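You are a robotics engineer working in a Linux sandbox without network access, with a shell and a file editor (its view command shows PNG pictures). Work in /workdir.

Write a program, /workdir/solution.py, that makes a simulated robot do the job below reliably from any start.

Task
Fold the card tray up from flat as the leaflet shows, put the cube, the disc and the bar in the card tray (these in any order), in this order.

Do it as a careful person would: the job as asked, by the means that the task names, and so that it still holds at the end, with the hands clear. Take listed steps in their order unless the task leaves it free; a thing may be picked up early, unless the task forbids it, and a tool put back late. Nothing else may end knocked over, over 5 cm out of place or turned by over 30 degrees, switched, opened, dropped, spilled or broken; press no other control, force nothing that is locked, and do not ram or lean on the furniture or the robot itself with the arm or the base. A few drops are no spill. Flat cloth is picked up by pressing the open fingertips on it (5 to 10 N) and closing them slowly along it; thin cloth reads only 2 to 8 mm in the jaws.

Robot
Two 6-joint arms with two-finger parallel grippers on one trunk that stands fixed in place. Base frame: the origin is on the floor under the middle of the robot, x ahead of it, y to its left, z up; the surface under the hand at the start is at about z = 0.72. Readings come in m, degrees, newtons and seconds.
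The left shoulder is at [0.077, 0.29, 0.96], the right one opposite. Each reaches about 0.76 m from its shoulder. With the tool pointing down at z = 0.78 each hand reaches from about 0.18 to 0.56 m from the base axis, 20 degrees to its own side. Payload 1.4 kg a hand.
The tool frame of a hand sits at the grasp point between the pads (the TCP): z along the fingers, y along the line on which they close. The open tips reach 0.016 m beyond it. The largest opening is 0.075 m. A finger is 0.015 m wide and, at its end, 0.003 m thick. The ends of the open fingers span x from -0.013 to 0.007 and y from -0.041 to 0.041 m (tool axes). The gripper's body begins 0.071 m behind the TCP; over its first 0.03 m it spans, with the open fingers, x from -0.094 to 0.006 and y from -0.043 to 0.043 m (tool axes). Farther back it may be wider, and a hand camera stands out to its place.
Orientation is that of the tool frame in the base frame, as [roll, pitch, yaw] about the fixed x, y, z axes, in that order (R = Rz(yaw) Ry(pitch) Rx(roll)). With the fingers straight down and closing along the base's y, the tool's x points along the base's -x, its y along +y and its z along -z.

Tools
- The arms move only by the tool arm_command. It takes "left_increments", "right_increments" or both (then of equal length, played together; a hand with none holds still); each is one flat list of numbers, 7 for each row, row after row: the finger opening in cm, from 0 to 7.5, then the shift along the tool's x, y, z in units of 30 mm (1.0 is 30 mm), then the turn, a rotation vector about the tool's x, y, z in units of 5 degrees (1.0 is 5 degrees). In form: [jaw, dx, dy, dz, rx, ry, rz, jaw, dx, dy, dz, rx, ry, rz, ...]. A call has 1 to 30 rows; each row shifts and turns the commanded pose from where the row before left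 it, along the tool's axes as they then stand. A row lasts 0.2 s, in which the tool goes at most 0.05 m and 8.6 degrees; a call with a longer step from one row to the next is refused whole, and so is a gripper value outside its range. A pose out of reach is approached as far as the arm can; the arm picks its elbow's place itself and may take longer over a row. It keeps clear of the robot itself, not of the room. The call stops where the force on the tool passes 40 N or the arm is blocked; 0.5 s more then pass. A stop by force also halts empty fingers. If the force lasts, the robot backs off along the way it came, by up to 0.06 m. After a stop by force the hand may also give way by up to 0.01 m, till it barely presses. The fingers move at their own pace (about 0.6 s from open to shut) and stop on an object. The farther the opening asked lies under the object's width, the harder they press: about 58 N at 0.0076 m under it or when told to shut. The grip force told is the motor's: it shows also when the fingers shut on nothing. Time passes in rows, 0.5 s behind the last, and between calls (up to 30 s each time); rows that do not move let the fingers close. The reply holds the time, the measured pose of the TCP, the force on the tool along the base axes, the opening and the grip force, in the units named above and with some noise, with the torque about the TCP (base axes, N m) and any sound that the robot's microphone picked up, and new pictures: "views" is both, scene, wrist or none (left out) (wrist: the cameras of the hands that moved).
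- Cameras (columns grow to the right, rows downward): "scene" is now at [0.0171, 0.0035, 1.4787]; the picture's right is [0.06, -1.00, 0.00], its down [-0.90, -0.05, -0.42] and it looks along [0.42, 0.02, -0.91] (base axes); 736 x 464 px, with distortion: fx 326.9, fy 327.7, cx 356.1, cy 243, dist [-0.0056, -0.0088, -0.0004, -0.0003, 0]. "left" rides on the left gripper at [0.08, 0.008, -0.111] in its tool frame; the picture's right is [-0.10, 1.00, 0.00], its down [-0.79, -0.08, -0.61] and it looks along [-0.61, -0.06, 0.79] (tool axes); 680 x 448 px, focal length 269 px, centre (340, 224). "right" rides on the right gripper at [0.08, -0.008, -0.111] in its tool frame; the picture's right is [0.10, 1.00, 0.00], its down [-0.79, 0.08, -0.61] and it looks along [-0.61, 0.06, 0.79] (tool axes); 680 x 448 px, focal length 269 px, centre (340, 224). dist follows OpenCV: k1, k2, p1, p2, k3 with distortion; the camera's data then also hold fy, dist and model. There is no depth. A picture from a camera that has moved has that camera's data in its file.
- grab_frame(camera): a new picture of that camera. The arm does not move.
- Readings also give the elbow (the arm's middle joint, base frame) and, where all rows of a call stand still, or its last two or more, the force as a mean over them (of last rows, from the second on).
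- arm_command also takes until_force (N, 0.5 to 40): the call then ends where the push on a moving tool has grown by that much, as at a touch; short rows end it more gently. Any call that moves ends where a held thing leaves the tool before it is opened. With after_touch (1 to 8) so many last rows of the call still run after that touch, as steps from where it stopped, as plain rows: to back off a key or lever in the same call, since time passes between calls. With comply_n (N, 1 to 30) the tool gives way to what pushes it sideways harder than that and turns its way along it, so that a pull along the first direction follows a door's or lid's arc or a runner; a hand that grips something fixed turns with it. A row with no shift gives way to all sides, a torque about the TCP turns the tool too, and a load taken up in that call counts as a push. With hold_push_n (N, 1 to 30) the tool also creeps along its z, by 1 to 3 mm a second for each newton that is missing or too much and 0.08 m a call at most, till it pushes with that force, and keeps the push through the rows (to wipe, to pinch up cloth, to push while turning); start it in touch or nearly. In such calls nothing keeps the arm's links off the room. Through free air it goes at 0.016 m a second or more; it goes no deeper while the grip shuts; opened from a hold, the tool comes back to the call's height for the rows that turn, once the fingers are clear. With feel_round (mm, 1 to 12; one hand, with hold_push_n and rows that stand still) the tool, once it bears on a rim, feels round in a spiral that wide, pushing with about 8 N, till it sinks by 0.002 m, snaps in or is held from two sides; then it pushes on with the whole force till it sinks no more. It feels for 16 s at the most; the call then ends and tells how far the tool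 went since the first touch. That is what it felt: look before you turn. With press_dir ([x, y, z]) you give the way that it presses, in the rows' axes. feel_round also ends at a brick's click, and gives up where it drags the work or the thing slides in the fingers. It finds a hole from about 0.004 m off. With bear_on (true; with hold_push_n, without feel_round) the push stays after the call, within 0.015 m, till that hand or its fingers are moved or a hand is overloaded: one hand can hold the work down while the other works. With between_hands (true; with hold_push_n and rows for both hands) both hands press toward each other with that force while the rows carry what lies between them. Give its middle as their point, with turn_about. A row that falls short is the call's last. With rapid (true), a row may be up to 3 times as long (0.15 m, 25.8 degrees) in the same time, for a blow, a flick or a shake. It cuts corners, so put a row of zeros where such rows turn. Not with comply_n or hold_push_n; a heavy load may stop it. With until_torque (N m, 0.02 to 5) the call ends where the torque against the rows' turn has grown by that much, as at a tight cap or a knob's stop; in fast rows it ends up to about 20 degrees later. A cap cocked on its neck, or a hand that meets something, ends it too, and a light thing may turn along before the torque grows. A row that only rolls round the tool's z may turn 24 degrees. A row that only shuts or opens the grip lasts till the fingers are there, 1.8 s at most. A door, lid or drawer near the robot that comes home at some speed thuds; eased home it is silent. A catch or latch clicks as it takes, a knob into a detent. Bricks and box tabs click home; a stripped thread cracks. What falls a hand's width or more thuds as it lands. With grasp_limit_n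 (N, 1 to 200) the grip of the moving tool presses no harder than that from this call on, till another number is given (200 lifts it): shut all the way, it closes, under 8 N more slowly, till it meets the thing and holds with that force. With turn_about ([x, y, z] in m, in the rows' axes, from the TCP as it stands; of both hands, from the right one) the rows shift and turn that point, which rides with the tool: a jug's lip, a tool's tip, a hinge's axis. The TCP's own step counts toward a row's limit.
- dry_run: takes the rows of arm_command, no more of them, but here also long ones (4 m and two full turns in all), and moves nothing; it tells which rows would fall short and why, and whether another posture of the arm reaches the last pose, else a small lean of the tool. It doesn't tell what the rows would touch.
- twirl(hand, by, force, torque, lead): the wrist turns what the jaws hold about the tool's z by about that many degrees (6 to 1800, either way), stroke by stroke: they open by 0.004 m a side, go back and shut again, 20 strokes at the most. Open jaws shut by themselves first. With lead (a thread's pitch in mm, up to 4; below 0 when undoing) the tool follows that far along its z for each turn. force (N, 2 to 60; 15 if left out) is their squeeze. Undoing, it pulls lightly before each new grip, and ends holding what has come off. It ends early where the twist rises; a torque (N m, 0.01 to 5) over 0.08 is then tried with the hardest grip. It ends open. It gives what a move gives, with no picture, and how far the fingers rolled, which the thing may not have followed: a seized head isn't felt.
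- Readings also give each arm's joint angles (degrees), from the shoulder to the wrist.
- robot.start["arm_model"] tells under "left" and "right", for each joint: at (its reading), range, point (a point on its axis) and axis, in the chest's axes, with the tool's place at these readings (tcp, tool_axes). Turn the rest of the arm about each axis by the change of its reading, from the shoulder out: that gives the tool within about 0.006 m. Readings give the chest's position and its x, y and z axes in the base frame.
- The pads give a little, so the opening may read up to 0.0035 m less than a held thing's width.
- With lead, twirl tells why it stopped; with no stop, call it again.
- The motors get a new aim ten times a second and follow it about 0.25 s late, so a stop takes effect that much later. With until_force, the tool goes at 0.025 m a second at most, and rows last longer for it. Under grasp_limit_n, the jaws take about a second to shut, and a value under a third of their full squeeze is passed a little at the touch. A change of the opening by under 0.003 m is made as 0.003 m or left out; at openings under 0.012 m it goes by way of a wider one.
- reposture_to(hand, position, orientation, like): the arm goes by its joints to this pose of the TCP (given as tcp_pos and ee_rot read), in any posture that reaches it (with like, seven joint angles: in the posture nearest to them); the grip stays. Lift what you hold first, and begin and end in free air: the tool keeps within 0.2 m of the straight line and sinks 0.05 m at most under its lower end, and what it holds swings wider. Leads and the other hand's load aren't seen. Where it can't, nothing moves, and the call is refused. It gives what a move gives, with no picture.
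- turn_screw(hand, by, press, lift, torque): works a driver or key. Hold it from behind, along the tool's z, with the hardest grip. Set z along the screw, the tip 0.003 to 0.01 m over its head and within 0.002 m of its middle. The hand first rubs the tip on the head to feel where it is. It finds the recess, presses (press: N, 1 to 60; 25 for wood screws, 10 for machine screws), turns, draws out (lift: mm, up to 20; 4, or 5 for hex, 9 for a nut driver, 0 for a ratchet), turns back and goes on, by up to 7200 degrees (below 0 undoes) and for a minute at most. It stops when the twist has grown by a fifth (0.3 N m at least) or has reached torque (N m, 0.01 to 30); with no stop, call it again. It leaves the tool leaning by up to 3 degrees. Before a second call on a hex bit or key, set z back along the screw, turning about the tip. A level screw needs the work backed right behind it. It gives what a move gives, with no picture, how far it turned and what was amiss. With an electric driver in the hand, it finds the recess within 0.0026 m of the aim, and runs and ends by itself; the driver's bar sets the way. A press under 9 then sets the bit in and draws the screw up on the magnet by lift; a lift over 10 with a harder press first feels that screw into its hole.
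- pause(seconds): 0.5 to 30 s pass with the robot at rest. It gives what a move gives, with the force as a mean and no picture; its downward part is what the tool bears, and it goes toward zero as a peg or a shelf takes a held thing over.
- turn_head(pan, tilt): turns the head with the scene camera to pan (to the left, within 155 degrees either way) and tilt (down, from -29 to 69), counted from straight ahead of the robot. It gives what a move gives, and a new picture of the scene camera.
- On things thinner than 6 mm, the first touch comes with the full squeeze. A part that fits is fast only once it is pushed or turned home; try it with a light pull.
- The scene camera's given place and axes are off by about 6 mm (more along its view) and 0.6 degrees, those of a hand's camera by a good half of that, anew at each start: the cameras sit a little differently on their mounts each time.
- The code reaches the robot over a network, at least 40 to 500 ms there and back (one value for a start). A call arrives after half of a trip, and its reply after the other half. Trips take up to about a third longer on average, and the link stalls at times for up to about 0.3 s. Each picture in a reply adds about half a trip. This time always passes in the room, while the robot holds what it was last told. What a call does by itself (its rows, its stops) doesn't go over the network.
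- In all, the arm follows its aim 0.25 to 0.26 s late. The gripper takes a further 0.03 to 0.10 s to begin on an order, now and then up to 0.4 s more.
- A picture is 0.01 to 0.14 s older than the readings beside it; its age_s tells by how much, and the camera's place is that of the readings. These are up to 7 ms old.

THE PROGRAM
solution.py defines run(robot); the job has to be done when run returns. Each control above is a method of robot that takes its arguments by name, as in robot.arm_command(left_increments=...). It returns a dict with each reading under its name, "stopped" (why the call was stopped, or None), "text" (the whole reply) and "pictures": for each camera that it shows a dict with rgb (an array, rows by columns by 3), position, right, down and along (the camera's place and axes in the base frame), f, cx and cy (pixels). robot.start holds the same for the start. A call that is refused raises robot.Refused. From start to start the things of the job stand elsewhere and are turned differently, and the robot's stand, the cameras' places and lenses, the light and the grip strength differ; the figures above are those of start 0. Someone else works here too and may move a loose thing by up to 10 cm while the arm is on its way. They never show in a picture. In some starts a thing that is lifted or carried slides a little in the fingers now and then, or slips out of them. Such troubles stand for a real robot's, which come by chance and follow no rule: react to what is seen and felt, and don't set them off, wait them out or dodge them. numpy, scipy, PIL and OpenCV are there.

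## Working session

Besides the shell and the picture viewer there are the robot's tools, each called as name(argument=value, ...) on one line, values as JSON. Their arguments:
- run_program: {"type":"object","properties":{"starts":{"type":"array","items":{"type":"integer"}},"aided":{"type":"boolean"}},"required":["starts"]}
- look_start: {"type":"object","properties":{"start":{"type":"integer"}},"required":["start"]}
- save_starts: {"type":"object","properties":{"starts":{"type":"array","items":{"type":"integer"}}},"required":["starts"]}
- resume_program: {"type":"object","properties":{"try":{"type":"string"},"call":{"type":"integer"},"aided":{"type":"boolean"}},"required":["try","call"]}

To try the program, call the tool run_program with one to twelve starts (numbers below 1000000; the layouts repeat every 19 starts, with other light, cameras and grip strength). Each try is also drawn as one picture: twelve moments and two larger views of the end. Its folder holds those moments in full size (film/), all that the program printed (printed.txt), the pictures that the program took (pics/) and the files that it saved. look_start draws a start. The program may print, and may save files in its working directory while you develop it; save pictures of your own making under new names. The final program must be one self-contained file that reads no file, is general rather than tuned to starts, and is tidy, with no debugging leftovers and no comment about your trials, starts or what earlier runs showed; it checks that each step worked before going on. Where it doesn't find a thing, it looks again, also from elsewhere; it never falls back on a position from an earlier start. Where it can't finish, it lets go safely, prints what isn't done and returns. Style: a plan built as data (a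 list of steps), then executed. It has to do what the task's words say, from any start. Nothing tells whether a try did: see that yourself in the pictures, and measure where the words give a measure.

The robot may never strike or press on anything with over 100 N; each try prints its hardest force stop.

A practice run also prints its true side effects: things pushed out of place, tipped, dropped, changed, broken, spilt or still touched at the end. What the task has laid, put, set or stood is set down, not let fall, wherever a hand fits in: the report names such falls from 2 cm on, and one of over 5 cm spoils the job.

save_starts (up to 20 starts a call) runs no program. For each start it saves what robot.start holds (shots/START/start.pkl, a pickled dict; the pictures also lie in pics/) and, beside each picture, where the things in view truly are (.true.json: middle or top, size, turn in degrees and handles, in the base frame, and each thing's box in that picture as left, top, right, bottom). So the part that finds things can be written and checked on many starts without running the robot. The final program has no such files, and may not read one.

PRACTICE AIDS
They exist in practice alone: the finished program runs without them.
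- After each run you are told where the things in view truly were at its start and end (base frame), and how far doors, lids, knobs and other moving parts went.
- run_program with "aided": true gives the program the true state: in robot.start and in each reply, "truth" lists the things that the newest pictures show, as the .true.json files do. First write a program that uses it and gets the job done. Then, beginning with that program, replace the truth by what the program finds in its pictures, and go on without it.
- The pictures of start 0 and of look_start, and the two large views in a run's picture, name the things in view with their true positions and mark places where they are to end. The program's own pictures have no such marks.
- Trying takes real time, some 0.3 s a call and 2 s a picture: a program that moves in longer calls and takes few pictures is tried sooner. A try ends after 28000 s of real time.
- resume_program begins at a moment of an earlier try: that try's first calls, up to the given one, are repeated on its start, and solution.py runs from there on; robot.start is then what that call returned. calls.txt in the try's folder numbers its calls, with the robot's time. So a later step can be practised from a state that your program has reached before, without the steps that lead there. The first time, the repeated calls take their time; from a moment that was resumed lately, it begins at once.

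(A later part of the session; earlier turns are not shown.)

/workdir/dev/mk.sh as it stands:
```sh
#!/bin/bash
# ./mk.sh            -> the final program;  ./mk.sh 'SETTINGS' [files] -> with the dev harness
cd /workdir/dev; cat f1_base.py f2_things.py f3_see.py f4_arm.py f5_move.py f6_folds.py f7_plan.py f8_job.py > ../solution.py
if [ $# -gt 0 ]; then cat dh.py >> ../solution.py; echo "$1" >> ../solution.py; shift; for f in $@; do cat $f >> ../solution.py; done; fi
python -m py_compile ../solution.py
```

View /workdir/runs/076_start0/film.png

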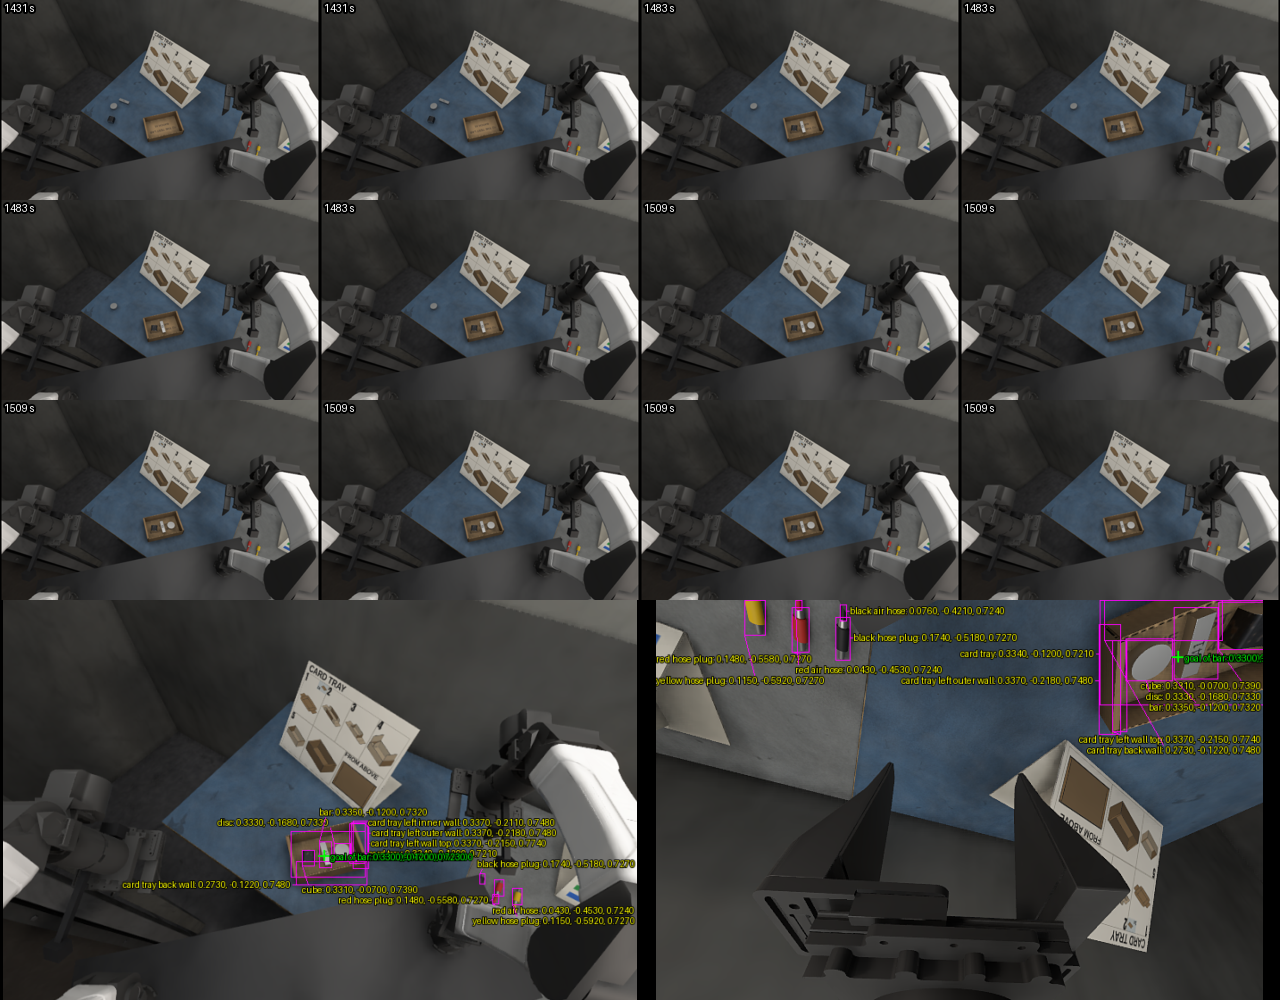

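```bash
cd /workdir/dev; ./mk.sh 'FIRST=0'
```

```text
(no output)
```

run_program(starts=[1,2,3,4], aided=true)

```text
start 1: the program ran to its end; ended at 941 s after 512 calls; force stops 0; side effects: none; picture: runs/077_start1/film.png
truly, at the start (base frame, m): card tray middle [0.28, -0.202, 0.721], turned -126.0 degrees; cube middle [0.539, -0.014, 0.736], turned -85.0 degrees; card tray inside top [0.283, -0.204, 0.723], turned -126.0 degrees; disc middle [0.577, 0.087, 0.73], turned 7.0 degrees; bar middle [0.469, 0.1, 0.729], turned -22.0 degrees; card tray left front ear middle [0.282, -0.052, 0.721], turned to 0.0 degrees (shut 90.0, open 0.0); card tray left inner wall middle [0.388, -0.053, 0.721], turned to 0.0 degrees (shut 90.0, open 0.0); card tray back wall middle [0.352, -0.254, 0.721], turned to 0.0 degrees (shut 90.0, open 0.0); card tray left wall top middle [0.371, -0.076, 0.721], turned to 0.0 degrees (shut 90.0, open 0.0); card tray left outer wall middle [0.354, -0.101, 0.721], turned to 0.0 degrees (shut 90.0, open 0.0); card tray right back ear middle [0.279, -0.352, 0.721], turned to 0.0 degrees (shut 90.0, open 0.0); card tray right outer wall middle [0.207, -0.303, 0.721], turned to 0.0 degrees (shut 90.0, open 0.0); card tray left back ear middle [0.422, -0.154, 0.721], turned to 0.0 degrees (shut 90.0, open 0.0); card tray front wall middle [0.209, -0.15, 0.721], turned to 0.0 degrees (shut 90.0, open 0.0); card tray right wall top middle [0.189, -0.327, 0.721], turned to 0.0 degrees (shut 90.0, open 0.0); leaflet middle [0.577, -0.252, 0.853], turned -118.0 degrees
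truly, at the end (base frame, m): card tray middle [0.319, -0.13, 0.721], turned -118.0 degrees; cube middle [0.539, -0.014, 0.736], turned -85.0 degrees; card tray inside top [0.322, -0.132, 0.723], turned -118.0 degrees; disc middle [0.577, 0.087, 0.73], turned 7.0 degrees; bar middle [0.469, 0.1, 0.729], turned -22.0 degrees; card tray right inner wall middle [0.231, -0.292, 0.722], turned to -0.0 degrees (shut 90.0, open 0.0); card tray right wall top middle [0.245, -0.267, 0.722], turned to -0.0 degrees (shut 90.0, open 0.0); card tray right back ear middle [0.335, -0.278, 0.731], turned to 0.0 degrees (shut 90.0, open 0.0); card tray right outer wall middle [0.259, -0.24, 0.722], turned to 0.1 degrees (shut 90.0, open 0.0); card tray right front ear middle [0.184, -0.196, 0.722], turned to 0.2 degrees (shut 90.0, open 0.0); black air hose middle [0.04, -0.456, 0.724]; black hose plug middle [0.139, -0.553, 0.727], turned 45.0 degrees; red air hose middle [0.008, -0.489, 0.724]; card tray back wall middle [0.395, -0.171, 0.732], turned to 23.1 degrees (shut 90.0, open 0.0); red hose plug middle [0.113, -0.594, 0.727], turned 45.0 degrees; card tray left front ear middle [0.301, 0.018, 0.722], turned to 0.1 degrees (shut 90.0, open 0.0)
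truly, parts that move: card tray left front ear turns from 90 (shut) to 0 (open) degrees: 0 at the start, 0 to 0.2 on the way, 0.1 at the end; card tray left inner wall turns from 90 (shut) to 0 (open) degrees: 0 at the start, 0 to 0 on the way, -0 at the end; card tray back wall turns from 90 (shut) to 0 (open) degrees: 0 at the start, 0 to 45.4 on the way, 23.1 at the end; card tray left wall top turns from 90 (shut) to 0 (open) degrees: 0 at the start, 0 to 0 on the way, -0 at the end; card tray left outer wall turns from 90 (shut) to 0 (open) degrees: 0 at the start, 0 to 0.8 on the way, 0 at the end; card tray right back ear turns from 90 (shut) to 0 (open) degrees: 0 at the start, 0 to 0.1 on the way, 0 at the end; card tray right outer wall turns from 90 (shut) to 0 (open) degrees: 0 at the start, 0 to 0.2 on the way, 0.1 at the end; card tray left back ear turns from 90 (shut) to 0 (open) degrees: 0 at the start, 0 to 0.1 on the way, 0 at the end
w 9: the arm would meet the robot's body; short by 0.009 m and 7.0 degrees)
14 t23 learn  (0.286,-0.214,-126) err [  5.8 -11.6] -0 cube [  3.9 -13.4]-2 bar [  5.1 -13.6]-1 disc [  3.8 -15.4]-6
learn where the hands truly are: the right arm was held up: out of reach
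   [25] right hand out of reach, approached as far as the arm can: row 9 (row 9: the arm would meet the robot's body; short by 0.006 m and 4.0 degrees)
25 t41 learn  (0.286,-0.214,-126) err [  5.8 -11.6] -0 cube [  3.9 -13.4]-2 bar [  5.1 -13.6]-1 disc [  3.8 -15.4]-6
learn where the hands truly are: the right arm was held up: out of reach
64 t100 learn q0.98 (0.266,-0.206,-127) err [-13.6  -3.7] -1 cube [-15.3  -8.2]-5 bar [-12.2  -8.3]-0 disc [-17.5 -10.2]5
94 t174 stand r10@66 q1.00 (0.270,-0.209,-127) err [-13.7  -4.4] -1 
119 t242 stand r10@96 q1.00 (0.274,-0.213,-127) err [-13.1  -4.2] -1 w+ 11/11 
148 t314 stand r11@121 q1.00 (0.281,-0.219,-127) err [-13.3  -3.7] -1 w+ 25/23 
170 t346 stand r11@150 q1.00 (0.292,-0.127,-120) err [-12.3  -3.3] -1 
187 t376 stand l10@172 q1.00 (0.301,-0.118,-119) err [-11.3  -3.5] -0 
203 t400 stand r9@189 q1.00 (0.308,-0.136,-120) err [-12.   -2.5] -1 
220 t430 stand l10@205 q1.00 (0.308,-0.136,-120) err [-11.8  -3. ] -1 w+ 22/23 
237 t460 stand l10@222 q1.00 (0.308,-0.136,-120) err [-12.2  -4.3] -1 
254 t490 stand l10@239 q1.00 (0.308,-0.136,-120) err [-12.   -3.6] -1 
271 t520 stand l10@256 q1.00 (0.308,-0.135,-120) err [-12.4  -3.3] -1 
288 t550 stand l10@273 q1.00 (0.308,-0.135,-120) err [-12.1  -3.2] -1 
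305 t580 stand l10@290 q1.00 (0.308,-0.135,-120) err [-12.1  -3.6] -1 
322 t610 stand l10@307 q1.00 (0.308,-0.135,-120) err [-12.2  -4.1] -1 
339 t639 stand l10@324 q1.00 (0.308,-0.135,-119) err [-12.5  -3.7] -0 
356 t669 stand l10@341 q1.00 (0.308,-0.135,-119) err [-11.5  -3.5] -0 
373 t699 stand l10@358 q1.00 (0.307,-0.134,-119) err [-11.6  -3.4] -0 
390 t729 stand l10@375 q1.00 (0.307,-0.135,-119) err [-11.8  -3.8] -0 
407 t759 stand l10@392 q1.00 (0.307,-0.134,-119) err [-12.   -3.4] -0 
425 t790 stand l10@409 q1.00 (0.307,-0.134,-119) err [-11.7  -3.5] -0 
442 t820 stand l10@427 q1.00 (0.307,-0.134,-119) err [-11.7  -3.4] -0 
460 t850 stand l10@444 q1.00 (0.307,-0.134,-119) err [-11.7  -3.1] -1 
478 t881 stand l10@462 q1.00 (0.307,-0.134,-119) err [-12.  -4.] -1 
495 t912 stand l10@480 q1.00 (0.307,-0.134,-119) err [-12.   -3.7] -1 
512 t941 stand l10@497 q1.00 (0.307,-0.134,-119) err [-12.1  -3.9] -1 
UNDONE ['stand the long walls up'] clicks {}

start 2: the program ran to its end; ended at 1776 s after 528 calls; force stops 0; side effects: none; picture: runs/077_start2/film.png
truly, at the start (base frame, m): card tray middle [0.429, -0.195, 0.721], turned -111.0 degrees; cube middle [0.526, 0.097, 0.736], turned -98.0 degrees; card tray inside top [0.433, -0.197, 0.723], turned -111.0 degrees; disc middle [0.707, 0.04, 0.73], turned -138.0 degrees; bar middle [0.657, 0.102, 0.729], turned -77.0 degrees; card tray front wall middle [0.347, -0.164, 0.721], turned to 0.0 degrees (shut 90.0, open 0.0); card tray left front ear middle [0.392, -0.05, 0.721], turned to 0.0 degrees (shut 90.0, open 0.0); card tray right front ear middle [0.305, -0.278, 0.721], turned to 0.0 degrees (shut 90.0, open 0.0); card tray left inner wall middle [0.495, -0.023, 0.721], turned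 to 0.0 degrees (shut 90.0, open 0.0); card tray left wall top middle [0.484, -0.05, 0.721], turned to 0.0 degrees (shut 90.0, open 0.0); card tray right outer wall middle [0.385, -0.312, 0.721], turned to 0.0 degrees (shut 90.0, open 0.0); card tray left outer wall middle [0.474, -0.078, 0.721], turned to 0.0 degrees (shut 90.0, open 0.0); card tray right wall top middle [0.374, -0.34, 0.721], turned to 0.0 degrees (shut 90.0, open 0.0); card tray right inner wall middle [0.364, -0.367, 0.721], turned to 0.0 degrees (shut 90.0, open 0.0); card tray back wall middle [0.512, -0.226, 0.721], turned to 0.0 degrees (shut 90.0, open 0.0); card tray right back ear middle [0.467, -0.34, 0.721], turned to 0.0 degrees (shut 90.0, open 0.0)
truly, at the end (base frame, m): card tray middle [0.392, -0.12, 0.721], turned -89.0 degrees; cube middle [0.389, -0.072, 0.739], turned -104.0 degrees; card tray inside top [0.396, -0.12, 0.723], turned -89.0 degrees; disc middle [0.404, -0.172, 0.733], turned 179.0 degrees; bar middle [0.39, -0.123, 0.732], turned -90.0 degrees; black air hose middle [0.147, -0.421, 0.724]; red air hose middle [0.114, -0.453, 0.724]; black hose plug middle [0.245, -0.518, 0.727], turned 45.0 degrees; card tray right wall top middle [0.394, -0.216, 0.775], turned to 79.3 degrees (shut 90.0, open 0.0); red hose plug middle [0.219, -0.558, 0.727], turned 45.0 degrees; yellow air hose middle [0.081, -0.486, 0.724]; card tray right outer wall middle [0.395, -0.219, 0.748], turned to 89.6 degrees (shut 90.0, open 0.0); card tray right inner wall middle [0.394, -0.212, 0.75], turned to 99.8 degrees (shut 90.0, open 0.0); yellow hose plug middle [0.186, -0.592, 0.727], turned 45.0 degrees; card tray front wall middle [0.331, -0.122, 0.748], turned to 90.8 degrees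 (shut 90.0, open 0.0); card tray left wall top middle [0.39, -0.025, 0.774], turned to 92.5 degrees (shut 90.0, open 0.0)
truly, parts that move: card tray front wall turns from 90 (shut) to 0 (open) degrees: 0 at the start, 0 to 139.9 on the way, 90.8 at the end; card tray left front ear turns from 90 (shut) to 0 (open) degrees: 0 at the start, -7.3 to 150.7 on the way, 89.5 at the end; card tray right front ear turns from 90 (shut) to 0 (open) degrees: 0 at the start, -7.3 to 151.5 on the way, 89.6 at the end; card tray left inner wall turns from 90 (shut) to 0 (open) degrees: 0 at the start, -0.1 to 109.5 on the way, 86.7 at the end; card tray left wall top turns from 90 (shut) to 0 (open) degrees: 0 at the start, 0 to 99.7 on the way, 92.5 at the end; card tray right outer wall turns from 90 (shut) to 0 (open) degrees: 0 at the start, -0.1 to 90.6 on the way, 89.6 at the end; card tray left outer wall turns from 90 (shut) to 0 (open) degrees: 0 at the start, -0.1 to 90.5 on the way, 89.5 at the end; card tray right wall top turns from 90 (shut) to 0 (open) degrees: 0 at the start, 0 to 99 on the way, 79.3 at the end
0.384,-0.121,-89) err [-8.6 -3. ] -1 w- 90/88 w+ 90/88 e+- 90/90 e++ 90/90 o+ 90/90 t+ 90/79 i+ 90/100 
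374 t1291 roll q0.93 (0.384,-0.120,-89) err [-8.6 -2.1] -1 e-+ 127/87 
roll the ends over and lock their tabs: the tray is not where it was
383 t1318 roll q0.92 (0.384,-0.120,-89) err [-8.8 -1.7] -1 
roll the ends over and lock their tabs: the tray is not where it was
392 t1346 roll q0.93 (0.384,-0.120,-89) err [-8.7 -2.2] -1 
roll the ends over and lock their tabs: the tray is not where it was
401 t1374 roll q0.93 (0.385,-0.120,-89) err [-8.4 -2.4] -1 
roll the ends over and lock their tabs: the tray is not where it was
410 t1401 roll q0.92 (0.384,-0.120,-89) err [-8.7 -2.2] -1 e-- 80/90 
roll the ends over and lock their tabs: the tray is not where it was
419 t1429 roll q0.93 (0.385,-0.120,-89) err [-8.5 -2.4] -1 
roll the ends over and lock their tabs: the tray is not where it was
428 t1457 roll q0.93 (0.385,-0.120,-89) err [-8.5 -2.4] -1 
roll the ends over and lock their tabs: the tray is not where it was
437 t1485 roll q0.93 (0.384,-0.120,-89) err [-8.7 -2.2] -1 
roll the ends over and lock their tabs: the tray is not where it was
446 t1513 roll q0.93 (0.385,-0.120,-89) err [-8.3 -2.4] -1 
roll the ends over and lock their tabs: the tray is not where it was
455 t1546 roll r12@448 q0.92 (0.385,-0.124,-89) err [-7.  -1.9] -0 w- 90/91 o- 29/27 
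   [470] heard: click, click
482 t1634 roll r2@457 l37@461 q0.99 (0.384,-0.127,-89) err [-7.8 -6.6] -0 e-- 90/90 e-+ 90/90 o- 90/90 t- 90/92 i- 90/87 
490 t1663 put l3@484 l14@485 q1.00 (0.383,-0.123,-89) err [-8.6 -3.2] -0 cube [-13.4  -9.4]8 disc [-15.4  -7.3]0 bar* [ 4.3 -3.7]1
   [496] stopped in row 7 (left hand): the held thing left the tool; the commanded pose is now the measured one
502 t1692 put l3@494 l11@495 q1.00 (0.383,-0.123,-89) err [-8.6 -3.1] -0 disc [-14.   -7.6]1 bar* [ 4.3 -3.7]1 cube [-13.8  -8.3]0
put the cube in the tray: the left arm was held up: stopped in row 7 (left hand): the held thing left the tool; the commanded pose is now the measured one
512 t1721 put l3@506 l11@507 q1.00 (0.383,-0.123,-89) err [-8.6 -3.3] -0 disc [-15.4  -7.3]0 bar* [ 4.3 -3.7]1 cube* [-8.5 -3.2]-1
520 t1748 put l3@514 l12@515 q1.00 (0.383,-0.123,-89) err [-8.6 -3.3] -0 bar* [ 4.3 -3.7]1 cube* [-8.5 -3.2]-1 disc [-12.5  -4.3]3
528 t1776 put r3@522 r9@523 q1.00 (0.383,-0.123,-89) err [-8.6 -3.2] -0 bar* [ 4.3 -3.7]1 cube* [-8.5 -3.2]-1 disc* [-11.2   0.4]2
UNDONE [] clicks {('locked', 1): 2, ('locked', -1): 2}

start 3: the program ran to its end; ended at 1832 s after 678 calls; force stops 2, the hardest at 49 N; side effects: none; picture: runs/077_start3/film.png
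truly, at the start (base frame, m): card tray middle [0.375, -0.205, 0.721], turned -137.0 degrees; cube middle [0.636, 0.042, 0.736], turned -165.0 degrees; card tray inside top [0.378, -0.208, 0.723], turned -137.0 degrees; disc middle [0.692, -0.086, 0.73], turned 39.0 degrees; bar middle [0.54, 0.105, 0.729], turned 127.0 degrees; card tray back wall middle [0.436, -0.269, 0.721], turned to 0.0 degrees (shut 90.0, open 0.0); card tray front wall middle [0.315, -0.141, 0.721], turned to 0.0 degrees (shut 90.0, open 0.0); card tray left outer wall middle [0.466, -0.119, 0.721], turned to 0.0 degrees (shut 90.0, open 0.0); card tray right outer wall middle [0.284, -0.291, 0.721], turned to 0.0 degrees (shut 90.0, open 0.0); card tray left back ear middle [0.523, -0.184, 0.721], turned to 0.0 degrees (shut 90.0, open 0.0); card tray right back ear middle [0.346, -0.352, 0.721], turned to 0.0 degrees (shut 90.0, open 0.0); card tray left wall top middle [0.488, -0.099, 0.721], turned to 0.0 degrees (shut 90.0, open 0.0); card tray left front ear middle [0.404, -0.058, 0.721], turned to 0.0 degrees (shut 90.0, open 0.0); card tray right wall top middle [0.262, -0.311, 0.721], turned to 0.0 degrees (shut 90.0, open 0.0); card tray right front ear middle [0.227, -0.226, 0.721], turned to 0.0 degrees (shut 90.0, open 0.0); card tray left inner wall middle [0.509, -0.079, 0.721], turned to 0.0 degrees (shut 90.0, open 0.0)
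truly, at the end (base frame, m): card tray middle [0.367, -0.131, 0.721], turned -100.0 degrees; cube middle [0.39, -0.072, 0.739], turned -145.0 degrees; card tray inside top [0.371, -0.132, 0.723], turned -100.0 degrees; disc middle [0.707, -0.002, 0.73], turned 111.0 degrees; bar middle [0.371, -0.13, 0.732], turned 96.0 degrees; card tray right wall top middle [0.351, -0.225, 0.775], turned to 84.1 degrees (shut 90.0, open 0.0); black air hose middle [0.147, -0.491, 0.724]; card tray right front ear middle [0.317, -0.219, 0.747], turned to 89.5 degrees (shut 90.0, open 0.0); card tray right outer wall middle [0.35, -0.229, 0.748], turned to 89.5 degrees (shut 90.0, open 0.0); card tray right inner wall middle [0.351, -0.222, 0.749], turned to 95.1 degrees (shut 90.0, open 0.0); red air hose middle [0.114, -0.524, 0.724]; black hose plug middle [0.245, -0.589, 0.727], turned 45.0 degrees; yellow air hose middle [0.081, -0.557, 0.724]; red hose plug middle [0.219, -0.629, 0.727], turned 45.0 degrees; card tray front wall middle [0.305, -0.121, 0.748], turned to 89.1 degrees (shut 90.0, open 0.0); yellow hose plug middle [0.186, -0.662, 0.727], turned 45.0 degrees
truly, parts that move: card tray back wall turns from 90 (shut) to 0 (open) degrees: 0 at the start, 0 to 145.9 on the way, 89.7 at the end; card tray front wall turns from 90 (shut) to 0 (open) degrees: 0 at the start, 0 to 145.9 on the way, 89.1 at the end; card tray left outer wall turns from 90 (shut) to 0 (open) degrees: 0 at the start, -0.1 to 90.5 on the way, 89.5 at the end; card tray right outer wall turns from 90 (shut) to 0 (open) degrees: 0 at the start, -0.1 to 90.5 on the way, 89.5 at the end; card tray left back ear turns from 90 (shut) to 0 (open) degrees: 0 at the start, -21.9 to 154.7 on the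 way, 89.5 at the end; card tray right back ear turns from 90 (shut) to 0 (open) degrees: 0 at the start, -21.9 to 151.1 on the way, 89.5 at the end; card tray left wall top turns from 90 (shut) to 0 (open) degrees: 0 at the start, -0.4 to 99.1 on the way, 92.4 at the end; card tray left front ear turns from 90 (shut) to 0 (open) degrees: 0 at the start, -22 to 151 on the way, 89.5 at the end

404 t1251 roll r12@397 q0.94 (0.359,-0.184,90) err [-1.   0.9] 0 w+ 75/74 o- 19/19 
411 t1269 roll r7@406 q0.91 (0.365,-0.182,91) err [-0.5 -0.1] -0 w+ 87/88 
420 t1296 roll r12@413 q0.94 (0.362,-0.182,91) err [-0.2  0.9] -1 o- 29/29 
429 t1326 roll r16@422 q0.94 (0.368,-0.142,-101) err [-0.2 -0.5] -1 
   [442] heard: click, click
453 t1406 roll r2@431 l37@433 q0.99 (0.368,-0.140,-101) err [-0.7 -1. ] -1 w- 90/88 e-- 90/90 e-+ 90/90 e+- 93/82 o- 90/90 t- 90/92 i- 90/87 
462 t1433 roll r12@455 q0.90 (0.368,-0.134,-100) err [0.2 0.5] 0 e+- 93/87 o+ 29/28 
   [472] heard: click, click
481 t1494 roll l2@464 r37@467 q1.00 (0.372,-0.133,-99) err [-0.5 -0.2] 0 e+- 90/90 e++ 90/90 o+ 90/90 t+ 90/84 i+ 90/95 
489 t1519 put l3@483 l13@484 q1.00 (0.371,-0.133,-99) err [-1.2 -0.3] -0 cube [-5.5 -3.4]-1 disc [-5.8 -2.3]-7 bar* [ 0.4 -0.5]0
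497 t1544 put r3@491 r12@492 q1.00 (0.366,-0.132,-100) err [-1.1 -0.7] 0 disc [-5.8 -2.3]-7 bar* [ 3.4 -0.5]0 cube* [-5.8 -2.5]1
504 t1565 put r3@499 q1.00 (0.366,-0.132,-100) err [-1.1 -0.6] 0 bar* [ 3.4 -0.5]0 cube* [-5.8 -2.5]1 disc [-3.4 -1.8]-4
put the disc in the tray: the disc is not in the grip
   [507] stopped in row 13 (right hand): the held thing left the tool; the commanded pose is now the measured one
513 t1588 put r3@506 q1.00 (0.366,-0.132,-100) err [-1.1 -0.7] 0 bar* [ 3.4 -0.5]0 cube* [-5.8 -2.5]1 disc [-2.3 -2.7]4
put the disc in the tray: the right arm was held up: stopped in row 13 (right hand): the held thing left the tool; the commanded pose is now the measured one
   [517] stopped in row 4 (right hand): the held thing left the tool; the commanded pose is now the measured one
522 t1613 put r3@515 r11@516 q1.00 (0.366,-0.132,-100) err [-1.1 -0.6] 0 bar* [ 3.4 -0.5]0 cube* [-5.8 -2.5]1 disc [-3.7 -3.9]-3
552 t1656 put r3@524 r11@530 q1.00 (0.366,-0.132,-100) err [-1.1 -0.6] 0 bar* [ 3.4 -0.5]0 cube* [-5.8 -2.5]1 disc [-3.1 -4.8]1
584 t1700 put r3@554 r11@560 q1.00 (0.366,-0.132,-100) err [-1.1 -0.7] 0 bar* [ 3.4 -0.5]0 cube* [-5.8 -2.5]1 disc [-3.5 -2.7]4
615 t1743 put r3@586 r12@592 q1.00 (0.366,-0.132,-100) err [-1.1 -0.7] 0 bar* [ 3.4 -0.5]0 cube* [-5.8 -2.5]1 disc [-3.5 -2.7]4
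647 t1788 put r3@617 r12@623 q1.00 (0.366,-0.132,-100) err [-1.1 -0.7] 0 bar* [ 3.4 -0.5]0 cube* [-5.8 -2.5]1 disc [-3.4 -2.8]4
678 t1831 put r3@649 r12@655 q1.00 (0.366,-0.132,-100) err [-1.1 -0.7] 0 bar* [ 3.4 -0.5]0 cube* [-5.8 -2.5]1 disc [-4.9 -3.5]-3
UNDONE ['put the disc in the tray'] clicks {('locked', -1): 2, ('locked', 1): 2}

start 4: the program ran to its end; ended at 1757 s after 662 calls; force stops 0; side effects: none; picture: runs/077_start4/film.png
truly, at the start (base frame, m): card tray middle [0.345, -0.142, 0.721], turned -100.0 degrees; cube middle [0.575, 0.168, 0.736], turned -15.0 degrees; card tray inside top [0.349, -0.143, 0.723], turned -100.0 degrees; disc middle [0.558, 0.042, 0.73], turned 167.0 degrees; bar middle [0.501, 0.132, 0.729], turned 168.0 degrees; card tray left inner wall middle [0.377, 0.039, 0.721], turned to 0.0 degrees (shut 90.0, open 0.0); card tray front wall middle [0.258, -0.126, 0.721], turned to 0.0 degrees (shut 90.0, open 0.0); card tray left front ear middle [0.281, -0.006, 0.721], turned to 0.0 degrees (shut 90.0, open 0.0); card tray left wall top middle [0.372, 0.011, 0.721], turned to 0.0 degrees (shut 90.0, open 0.0); card tray right front ear middle [0.238, -0.247, 0.721], turned to 0.0 degrees (shut 90.0, open 0.0); card tray right outer wall middle [0.323, -0.265, 0.721], turned to 0.0 degrees (shut 90.0, open 0.0); card tray left outer wall middle [0.367, -0.019, 0.721], turned to 0.0 degrees (shut 90.0, open 0.0); card tray back wall middle [0.432, -0.157, 0.721], turned to 0.0 degrees (shut 90.0, open 0.0); card tray right wall top middle [0.318, -0.294, 0.721], turned to 0.0 degrees (shut 90.0, open 0.0); card tray right back ear middle [0.409, -0.277, 0.721], turned to 0.0 degrees (shut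 90.0, open 0.0); card tray right inner wall middle [0.313, -0.323, 0.721], turned to 0.0 degrees (shut 90.0, open 0.0)
truly, at the end (base frame, m): card tray middle [0.378, -0.114, 0.722], turned -93.0 degrees; cube middle [0.575, 0.168, 0.736], turned -15.0 degrees; card tray inside top [0.382, -0.114, 0.723], turned -93.0 degrees; disc middle [0.558, 0.042, 0.73], turned 167.0 degrees; bar middle [0.501, 0.132, 0.729], turned 168.0 degrees; card tray right front ear middle [0.284, -0.23, 0.722], turned to 0.1 degrees (shut 90.0, open 0.0); card tray right inner wall middle [0.367, -0.297, 0.722], turned to -0.1 degrees (shut 90.0, open 0.0); black air hose middle [0.076, -0.491, 0.724]; card tray right wall top middle [0.369, -0.268, 0.722], turned to -0.1 degrees (shut 90.0, open 0.0); card tray right outer wall middle [0.371, -0.238, 0.722], turned to 0.3 degrees (shut 90.0, open 0.0); black hose plug middle [0.174, -0.589, 0.727], turned 45.0 degrees; red air hose middle [0.043, -0.524, 0.724]; card tray left inner wall middle [0.389, 0.07, 0.722], turned to -0.1 degrees (shut 90.0, open 0.0); red hose plug middle [0.148, -0.629, 0.727], turned 45.0 degrees; card tray left front ear middle [0.299, 0.013, 0.722], turned to 0.1 degrees (shut 90.0, open 0.0); card tray right back ear middle [0.457, -0.24, 0.725], turned to 0.2 degrees (shut 90.0, open 0.0)
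truly, parts that move: card tray left inner wall turns from 90 (shut) to 0 (open) degrees: 0 at the start, -0.1 to 0 on the way, -0.1 at the end; card tray front wall turns from 90 (shut) to 0 (open) degrees: 0 at the start, -0.1 to 0 on the way, -0 at the end; card tray left front ear turns from 90 (shut) to 0 (open) degrees: 0 at the start, 0 to 0.2 on the way, 0.1 at the end; card tray left wall top turns from 90 (shut) to 0 (open) degrees: 0 at the start, -0.1 to 0 on the way, -0.1 at the end; card tray right front ear turns from 90 (shut) to 0 (open) degrees: 0 at the start, 0 to 0.1 on the way, 0.1 at the end; card tray right outer wall turns from 90 (shut) to 0 (open) degrees: 0 at the start, 0 to 1.6 on the way, 0.3 at the end; card tray left outer wall turns from 90 (shut) to 0 (open) degrees: 0 at the start, 0 to 1.6 on the way, 0.4 at the end; card tray back wall turns from 90 (shut) to 0 (open) degrees: 0 at the start, 0 to 39.9 on the way, 8.4 at the end
6 t9 find q0.92 (0.343,-0.147,-100) err [-2.5 -5. ] -0 disc [-4.  -3.9]5 bar [-3.5 -4.7]1
42 t64 learn q0.92 (0.349,-0.147,-100) err [ 4.5 -4.7] -0 disc [ 2.4 -7.3]1 bar [ 4. -8.]-1 cube [-4.1 -8.3]19
66 t134 stand r10@44 q0.96 (0.352,-0.148,-100) err [ 4.1 -4.6] -0 w+ 13/11 
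93 t207 stand r11@68 q0.96 (0.359,-0.148,-100) err [ 4.9 -5.7] -0 w+ 23/18 
108 t240 stand r10@95 q0.98 (0.361,-0.149,-101) err [ 3.7 -4.4] -1 w+ 18/18 
135 t312 stand r11@110 q0.96 (0.360,-0.149,-100) err [ 4.2 -5.3] -1 w+ 19/15 
162 t386 stand r11@137 q0.95 (0.360,-0.148,-99) err [ 4.6 -5.7] -0 
188 t458 stand r11@164 q0.95 (0.362,-0.147,-99) err [ 4.5 -5.9] -1 
214 t530 stand r11@190 q0.95 (0.362,-0.146,-98) err [ 4.9 -5.8] -0 
240 t603 stand r11@216 q0.95 (0.363,-0.144,-98) err [ 5.1 -5.3] -1 
267 t675 stand r11@242 q0.95 (0.363,-0.142,-97) err [ 4.4 -5.3] -0 
293 t747 stand r11@269 q0.95 (0.365,-0.141,-97) err [ 4.9 -5.3] -0 w+ 16/13 
320 t820 stand r11@295 q0.94 (0.367,-0.140,-97) err [ 4.6 -6.1] 0 
347 t891 stand r11@322 q0.96 (0.367,-0.138,-97) err [ 3.9 -4.7] -1 
373 t964 stand r11@349 q0.94 (0.368,-0.135,-96) err [ 4.1 -4.4] -0 
399 t1034 stand r11@375 q0.94 (0.370,-0.134,-96) err [ 3.  -4.6] 0 w+ 13/10 
425 t1105 stand r11@401 q0.93 (0.372,-0.133,-96) err [ 5.  -5.5] 0 
451 t1177 stand r11@427 q0.93 (0.372,-0.131,-96) err [ 4.4 -5.7] -1 w+ 10/9 
477 t1250 stand r11@453 q0.90 (0.376,-0.130,-96) err [ 4.5 -5.7] -1 
503 t1322 stand r11@479 q0.93 (0.376,-0.127,-95) err [ 3.6 -4.9] -0 
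529 t1394 stand r11@505 q0.94 (0.377,-0.126,-95) err [ 2.9 -4.6] 0 
555 t1465 stand r11@531 q0.93 (0.378,-0.124,-95) err [ 4.4 -4.4] -1 
582 t1539 stand r11@557 q0.95 (0.379,-0.124,-94) err [ 3.4 -4.6] -0 
609 t1611 stand r11@584 q0.93 (0.380,-0.122,-94) err [ 4.1 -4.9] -0 
635 t1684 stand r11@611 q0.93 (0.380,-0.120,-94) err [ 3.3 -5.4] 0 
662 t1757 stand r11@637 q0.94 (0.382,-0.119,-94) err [ 3.7 -4.6] -1 
UNDONE ['stand the long walls up'] clicks {}
```

```bash
cd /workdir/dev
cat lg.py; for s in 1 2 3; do echo == $s; head -c 5200 ../runs/077_start$s/printed.txt | cut -c1-210 | head -42; done
```

```text
"""dev: python lg.py RUN a b  -> readings of calls a..b in the tray frame of the last state before a"""
import os,sys,pickle,glob,re,numpy as np
exec(''.join(open(f'/workdir/dev/{f}.py').read() for f in 'f1_base f2_things f3_see f4_arm'.split()))
np.set_printoptions(precision=1,suppress=True,linewidth=200)
run=glob.glob(f'/workdir/runs/{sys.argv[1]}*')[0]; a,b=int(sys.argv[2]),int(sys.argv[3])
if len(sys.argv)>4: sf='/workdir/runs/'+sys.argv[4]
else:
    k=max([n for f in glob.glob(run+'/state_*.pkl') if (n:=int(re.findall(r'state_(\d+)',f)[0]))<a],default=None)
    sf=f'{run}/state_{k}.pkl' if k is not None else '/workdir/runs/'+open(run+'/resumed.txt').read()
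d=pickle.load(open(sf,'rb')); arms={}
for h,v in zip(HANDS,d['arms']): arms[h]=Arm(d['start'],h); arms[h].__dict__.update(v)
F=Frame(d['tray'][0])
def ang(R):
    R=F.R.T@R@np.diag([-1,1,-1]); h,t,r=Rotation.from_matrix(R).as_euler('ZYX',degrees=True); return f'h{h:.0f} t{-t:.0f} r{r:.0f}'
for n,name,kw,o in pickle.load(open(run+'/log.pkl','rb')):
    if not a<=n<=b or 'left_tcp_pos' not in o: continue
    hs=[h for h in HANDS if f'{h}_increments' in kw] or (hs if name=='pause' else [])
    for h in hs:
        arm=arms[h]; arm.read(o); p,R=arm.tip(arm.q); rows=np.reshape(kw.get(f'{h}_increments',[0]*7),(-1,7))
        T=' '.join(f"{''.join(w[0] for w in t['name'].split()[2:])}={t['now']:.0f}" for t in o.get('truth',[]) if abs(t.get("now",0))>2 and (not os.environ.get("ONLY") or re.search(os.environ["ONLY"],t["name"]))) if o.get('pictures') else ''
        print(n,h[0],len(rows) if name!='pause' else 'P',f'tip {F.local(p)} {ang(R)} F {F.R.T@o[h+"_ft_force"]} jaw {rows[-1,0]*10:.0f}/{arm.width:.1f} g{o[h+"_grip_force"]:.0f}',T,o['stopped'] or '')
== 1
6 t9 find q0.98 (0.286,-0.214,-126) err [  5.8 -11.6] -0 cube [  3.9 -13.4]-2 bar [  5.1 -13.6]-1 disc [  3.8 -15.4]-6
   [14] right hand out of reach, approached as far as the arm can: row 9 (row 9: the arm would meet the robot's body; short by 0.009 m and 7.0 degrees)
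14 t23 learn  (0.286,-0.214,-126) err [  5.8 -11.6] -0 cube [  3.9 -13.4]-2 bar [  5.1 -13.6]-1 disc [  3.8 -15.4]-6
learn where the hands truly are: the right arm was held up: out of reach
   [25] right hand out of reach, approached as far as the arm can: row 9 (row 9: the arm would meet the robot's body; short by 0.006 m and 4.0 degrees)
25 t41 learn  (0.286,-0.214,-126) err [  5.8 -11.6] -0 cube [  3.9 -13.4]-2 bar [  5.1 -13.6]-1 disc [  3.8 -15.4]-6
learn where the hands truly are: the right arm was held up: out of reach
64 t100 learn q0.98 (0.266,-0.206,-127) err [-13.6  -3.7] -1 cube [-15.3  -8.2]-5 bar [-12.2  -8.3]-0 disc [-17.5 -10.2]5
94 t174 stand r10@66 q1.00 (0.270,-0.209,-127) err [-13.7  -4.4] -1 
119 t242 stand r10@96 q1.00 (0.274,-0.213,-127) err [-13.1  -4.2] -1 w+ 11/11 
148 t314 stand r11@121 q1.00 (0.281,-0.219,-127) err [-13.3  -3.7] -1 w+ 25/23 
170 t346 stand r11@150 q1.00 (0.292,-0.127,-120) err [-12.3  -3.3] -1 
187 t376 stand l10@172 q1.00 (0.301,-0.118,-119) err [-11.3  -3.5] -0 
203 t400 stand r9@189 q1.00 (0.308,-0.136,-120) err [-12.   -2.5] -1 
220 t430 stand l10@205 q1.00 (0.308,-0.136,-120) err [-11.8  -3. ] -1 w+ 22/23 
237 t460 stand l10@222 q1.00 (0.308,-0.136,-120) err [-12.2  -4.3] -1 
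254 t490 stand l10@239 q1.00 (0.308,-0.136,-120) err [-12.   -3.6] -1 
271 t520 stand l10@256 q1.00 (0.308,-0.135,-120) err [-12.4  -3.3] -1 
288 t550 stand l10@273 q1.00 (0.308,-0.135,-120) err [-12.1  -3.2] -1 
305 t580 stand l10@290 q1.00 (0.308,-0.135,-120) err [-12.1  -3.6] -1 
322 t610 stand l10@307 q1.00 (0.308,-0.135,-120) err [-12.2  -4.1] -1 
339 t639 stand l10@324 q1.00 (0.308,-0.135,-119) err [-12.5  -3.7] -0 
356 t669 stand l10@341 q1.00 (0.308,-0.135,-119) err [-11.5  -3.5] -0 
373 t699 stand l10@358 q1.00 (0.307,-0.134,-119) err [-11.6  -3.4] -0 
390 t729 stand l10@375 q1.00 (0.307,-0.135,-119) err [-11.8  -3.8] -0 
407 t759 stand l10@392 q1.00 (0.307,-0.134,-119) err [-12.   -3.4] -0 
425 t790 stand l10@409 q1.00 (0.307,-0.134,-119) err [-11.7  -3.5] -0 
442 t820 stand l10@427 q1.00 (0.307,-0.134,-119) err [-11.7  -3.4] -0 
460 t850 stand l10@444 q1.00 (0.307,-0.134,-119) err [-11.7  -3.1] -1 
478 t881 stand l10@462 q1.00 (0.307,-0.134,-119) err [-12.  -4.] -1 
495 t912 stand l10@480 q1.00 (0.307,-0.134,-119) err [-12.   -3.7] -1 
512 t941 stand l10@497 q1.00 (0.307,-0.134,-119) err [-12.1  -3.9] -1 
UNDONE ['stand the long walls up'] clicks {}
== 2
6 t10 find q1.00 (0.424,-0.189,-111) err [-5.4  5.8] -0 cube [-8.   1.7]4 disc [-9.2  2.7]6 bar [-6.1  2.2]0
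42 t76 learn q1.00 (0.420,-0.199,-111) err [-9.5 -3.9] -0 cube [-10.5  -9.2]-4 disc [-15.4  -7.3]0 bar [-11.6  -8.3]0
67 t154 stand r10@44 q0.99 (0.424,-0.201,-111) err [-9.6 -4.5] -0 w+ 10/7 
95 t235 stand r11@69 q1.00 (0.432,-0.204,-111) err [-9.2 -3.8] 0 w+ 25/20 
110 t274 stand r9@97 q1.00 (0.392,-0.161,-115) err [-9.8 -2.4] -0 w+ 20/20 
138 t356 stand r11@112 q1.00 (0.392,-0.162,-114) err [-8.4 -4.3] 0 w+ 28/28 
148 t397 stand r10@140 q0.98 (0.415,-0.157,-115) err [-9.3 -3.9] -1 w+ 73/72 
172 t474 stand r10@150 q1.00 (0.412,-0.155,-115) err [-9.4 -2.8] -1 w- 9/10 
200 t554 stand r11@174 q1.00 (0.407,-0.153,-115) err [-9.3 -2.5] -1 w- 21/22 
210 t598 stand r10@202 q1.00 (0.390,-0.148,-117) err [-9.5 -3. ] -1 w- 73/73 
219 t655 crease r11@212 q0.99 (0.408,-0.149,-117) err [-9.4 -3.7] 0 w+ 87/87 e-+ -5/-9 e++ -8/-9 
228 t714 crease r11@221 q0.98 (0.397,-0.145,-116) err [-9.3 -2.9] -0 w- 83/83 w+ 85/84 e-+ -8/-9 
246 t790 swing l2@230 r13@234 q0.99 (0.397,-0.147,-117) err [-8.8 -4.5] -1 w+ 87/87 e++ 101/90 
262 t869 swing r2@248 l13@250 q1.00 (0.398,-0.146,-117) err [-9.  -3.7] -1 e-- 77/90 
270 t896 swing r9@264 q0.91 (0.369,-0.120,-90) err [-8.7 -2.8] -0 
286 t973 swing r2@272 l13@274 q0.98 (0.369,-0.120,-90) err [-10.3  -4.3] -0 e-+ 128/90 
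303 t1046 swing l2@288 r13@291 q0.94 (0.371,-0.120,-91) err [-8.6 -2.8] -1 e+- 52/91 
319 t1116 swing l2@305 r12@308 q0.94 (0.372,-0.120,-91) err [-9.4 -2.5] -1 w- 77/77 e+- 76/91 
326 t1137 roll r7@321 q0.93 (0.381,-0.118,-90) err [-8.6 -2.5] -1 w- 83/84 
335 t1167 roll r12@328 q0.93 (0.381,-0.118,-89) err [-9.  -2.5] -1 o+ 30/29 
   [352] heard: click, click
365 t1263 roll l2@337 r37@340 q0.92 (0.384,-0.121,-89) err [-8.6 -3. ] -1 w- 90/88 w+ 90/88 e+- 90/90 e++ 90/90 o+ 90/90 t+ 90/79 i+ 90/100 
374 t1291 roll q0.93 (0.384,-0.120,-89) err [-8.6 -2.1] -1 e-+ 127/87 
roll the ends over and lock their tabs: the tray is not where it was
383 t1318 roll q0.92 (0.384,-0.120,-89) err [-8.8 -1.7] -1 
roll the ends over and lock their tabs: the tray is not where it was
392 t1346 roll q0.93 (0.384,-0.120,-89) err [-8.7 -2.2] -1 
roll the ends over and lock their tabs: the tray is not where it was
401 t1374 roll q0.93 (0.385,-0.120,-89) err [-8.4 -2.4] -1 
roll the ends over and lock their tabs: the tray is not where it was
410 t1401 roll q0.92 (0.384,-0.120,-89) err [-8.7 -2.2] -1 e-- 80/90 
roll the ends over and lock their tabs: the tray is not where it was
419 t1429 roll q0.93 (0.385,-0.120,-89) err [-8.5 -2.4] -1 
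roll the ends over and lock their tabs: the tray is not where it was
428 t1457 roll q0.93 (0.385,-0.120,-89) err [-8.5 -2.4] -1 
roll the ends over and lock their tabs: the tray is not where it was
437 t1485 roll q0.93 (0.384,-0.120,-89) err [-8.7 -2.2] -1 
roll the ends over and lock their tabs: the tray is not where it was
446 t1513 roll q0.93 (0.385,-0.120,-89) err [-8.3 -2.4] -1 
roll the ends over and lock their tabs: the tray is not where it was
455 t1546 roll r12@448 q0.92 (0.385,-0.124,-89) err [-7.  -1.9] -0 w- 90/91 o- 29/27 
   [470] heard: click, click
== 3
6 t9 find q1.00 (0.366,-0.193,-137) err [-9.3 11.9] -0 cube [-13.9   8.4]-3 bar [-8.8  9.5]1 disc [-14.3   9.2]-0
42 t63 learn q1.00 (0.375,-0.205,-137) err [-0.5 -0.2] 0 cube [-6.5 -3.7]2 bar [-1.4 -2.9]-1 disc [-5.6 -2.4]-7
66 t132 stand r10@44 q1.00 (0.378,-0.209,-137) err [ 0.5 -0.9] 0 w+ 4/2 
90 t198 stand r10@68 q1.00 (0.380,-0.212,-137) err [-0.2 -0.8] -1 w+ 10/8 
114 t265 stand r11@92 q1.00 (0.383,-0.216,-137) err [ 0.1 -0.6] -1 w+ 19/17 
138 t332 stand r11@116 q1.00 (0.387,-0.220,-136) err [-0.5 -0.6] -0 w+ 26/29 
151 t360 stand r9@140 q1.00 (0.386,-0.202,-137) err [-0.2  0.3] -1 w+ 29/29 
   [154] stopped in row 30 (right hand): the force on the tool passed its limit at 43 N (the readings are from after the stop); the commanded pose is now the m
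   [155] stopped in row 3 (right hand): the force on the tool changed by as much as was asked; the commanded pose now lies on the row's line, as far along as t
164 t388 stand r10@153 q1.00 (0.357,-0.170,-139) err [1.3 0.5] -0 w+ 52/53 
stand the long walls up: the right arm was held up: stopped in row 30 (right hand): the force on the tool passed its limit at 43 N (the readings are from after the stop); the commanded pose is now the measured 
173 t424 stand r10@166 q1.00 (0.366,-0.179,-140) err [0.6 0.1] -1 w+ 72/72 
197 t493 stand r10@175 q1.00 (0.362,-0.176,-140) err [ 0.1 -0.3] 0 
218 t560 stand r10@199 q1.00 (0.360,-0.174,-140) err [-0.   0.2] 0 w- 10/11 
242 t631 stand r11@220 q1.00 (0.357,-0.171,-140) err [-0.2 -0.1] -0 w- 24/26 
252 t673 stand r10@244 q0.95 (0.344,-0.164,-141) err [-0.7  0.7] -1 w- 76/72 
261 t724 crease r11@254 q0.93 (0.349,-0.173,-142) err [-2.4  3.3] -1 w- 76/70 w+ 83/87 e-+ -12/-10 e++ -13/-10 
270 t779 crease r11@263 q1.00 (0.338,-0.169,-141) err [-0.4  0.1] -0 w- 87/87 w+ 74/73 e-- -9/-10 e+- -10/-10 e++ -9/-10 
277 t794 crease r7@272 q0.99 (0.339,-0.169,-142) err [1.  0.1] -1 w+ 87/87 
285 t817 swing r10@279 q0.90 (0.349,-0.159,-101) err [-0.8 -0.1] -0 e-- -13/-10 
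302 t885 swing l2@287 r13@290 q0.90 (0.349,-0.161,-101) err [-1.  -0.7] -0 e++ 97/90 
319 t958 swing l2@304 r13@307 q0.96 (0.349,-0.161,-102) err [-1.1  0. ] -1 e+- 93/90 
328 t989 swing r16@321 q0.95 (0.344,-0.183,91) err [-1.3  0.1] -0 e-- -10/-10 
345 t1057 swing l2@330 r13@333 q0.96 (0.344,-0.184,90) err [-0.7 -0.3] 0 e-- 94/90 
362 t1124 swing l2@347 r13@350 q0.94 (0.345,-0.185,90) err [-1.1 -0.2] 0 e-+ 42/90 
379 t1190 swing l2@364 r12@368 q0.95 (0.345,-0.185,90) err [-0.8  1. ] 0 w+ 79/79 e-+ 68/92 
   [385] stopped in row 7 (right hand): the force on the tool passed its limit at 49 N (the readings are from after the stop); the commanded pose is now the me
395 t1224 swing l2@381 r11@384 q0.97 (0.345,-0.186,90) err [-0.8 -0.2] 0 w+ 88/88 e-+ 129/92 
swing the ears in: the right arm was held up: stopped in row 7 (right hand): the force on the tool passed its limit at 49 N (the readings are from after the stop); the commanded pose is now the measured one
404 t1251 roll r12@397 q0.94 (0.359,-0.184,90) err [-1.   0.9] 0 w+ 75/74 o- 19/19 
411 t1269 roll r7@406 q0.91 (0.365,-0.182,91) err [-0.5 -0.1] -0 w+ 87/88 
420 t1296 roll r12@413 q0.94 (0.362,-0.182,91) err [-0.2  0.9] -1 o- 29/29 
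429 t1326 roll r16@422 q0.94 (0.368,-0.142,-101) err [-0.2 -0.5] -1 
   [442] heard: click, click
453 t1406 roll r2@431 l37@433 q0.99 (0.368,-0.140,-101) err [-0.7 -1. ] -1 w- 90/88 e-- 90/90 e-+ 90/90 e+- 93/82 o- 90/90 t- 90/92 i- 90/87 
462 t1433 roll r12@455 q0.90 (0.368,-0.134,-100) err [0.2 0.5] 0 e+- 93/87 o+ 29/28 
   [472] heard: click, click
481 t1494 roll l2@464 r37@467 q1.00 (0.372,-0.133,-99) err [-0.5 -0.2] 0 e+- 90/90 e++ 90/90 o+ 90/90 t+ 90/84 i+ 90/95 
489 t1519 put l3@483 l13@484 q1.00 (0.371,-0.133,-99) err [-1.2 -0.3] -0 cube [-5.5 -3.4]-1 disc [-5.8 -2.3]-7 bar* [ 0.4 -0.5]0
497 t1544 put r3@491 r12@492 q1.00 (0.366,-0.132,-100) err [-1.1 -0.7] 0 disc [-5.8 -2.3]-7 bar* [ 3.4 -0.5]0 cube* [-5.8 -2.5]1
504 t1565 put r3@499 q1.00 (0.366,-0.132,-100) err [-1.1 -0.6] 0 bar* [ 3.4 -0.5]0 cube* [-5.8 -2.5]1 disc [-3.4 -1.8]-4
put the disc in the tray: the disc is not in the grip
```

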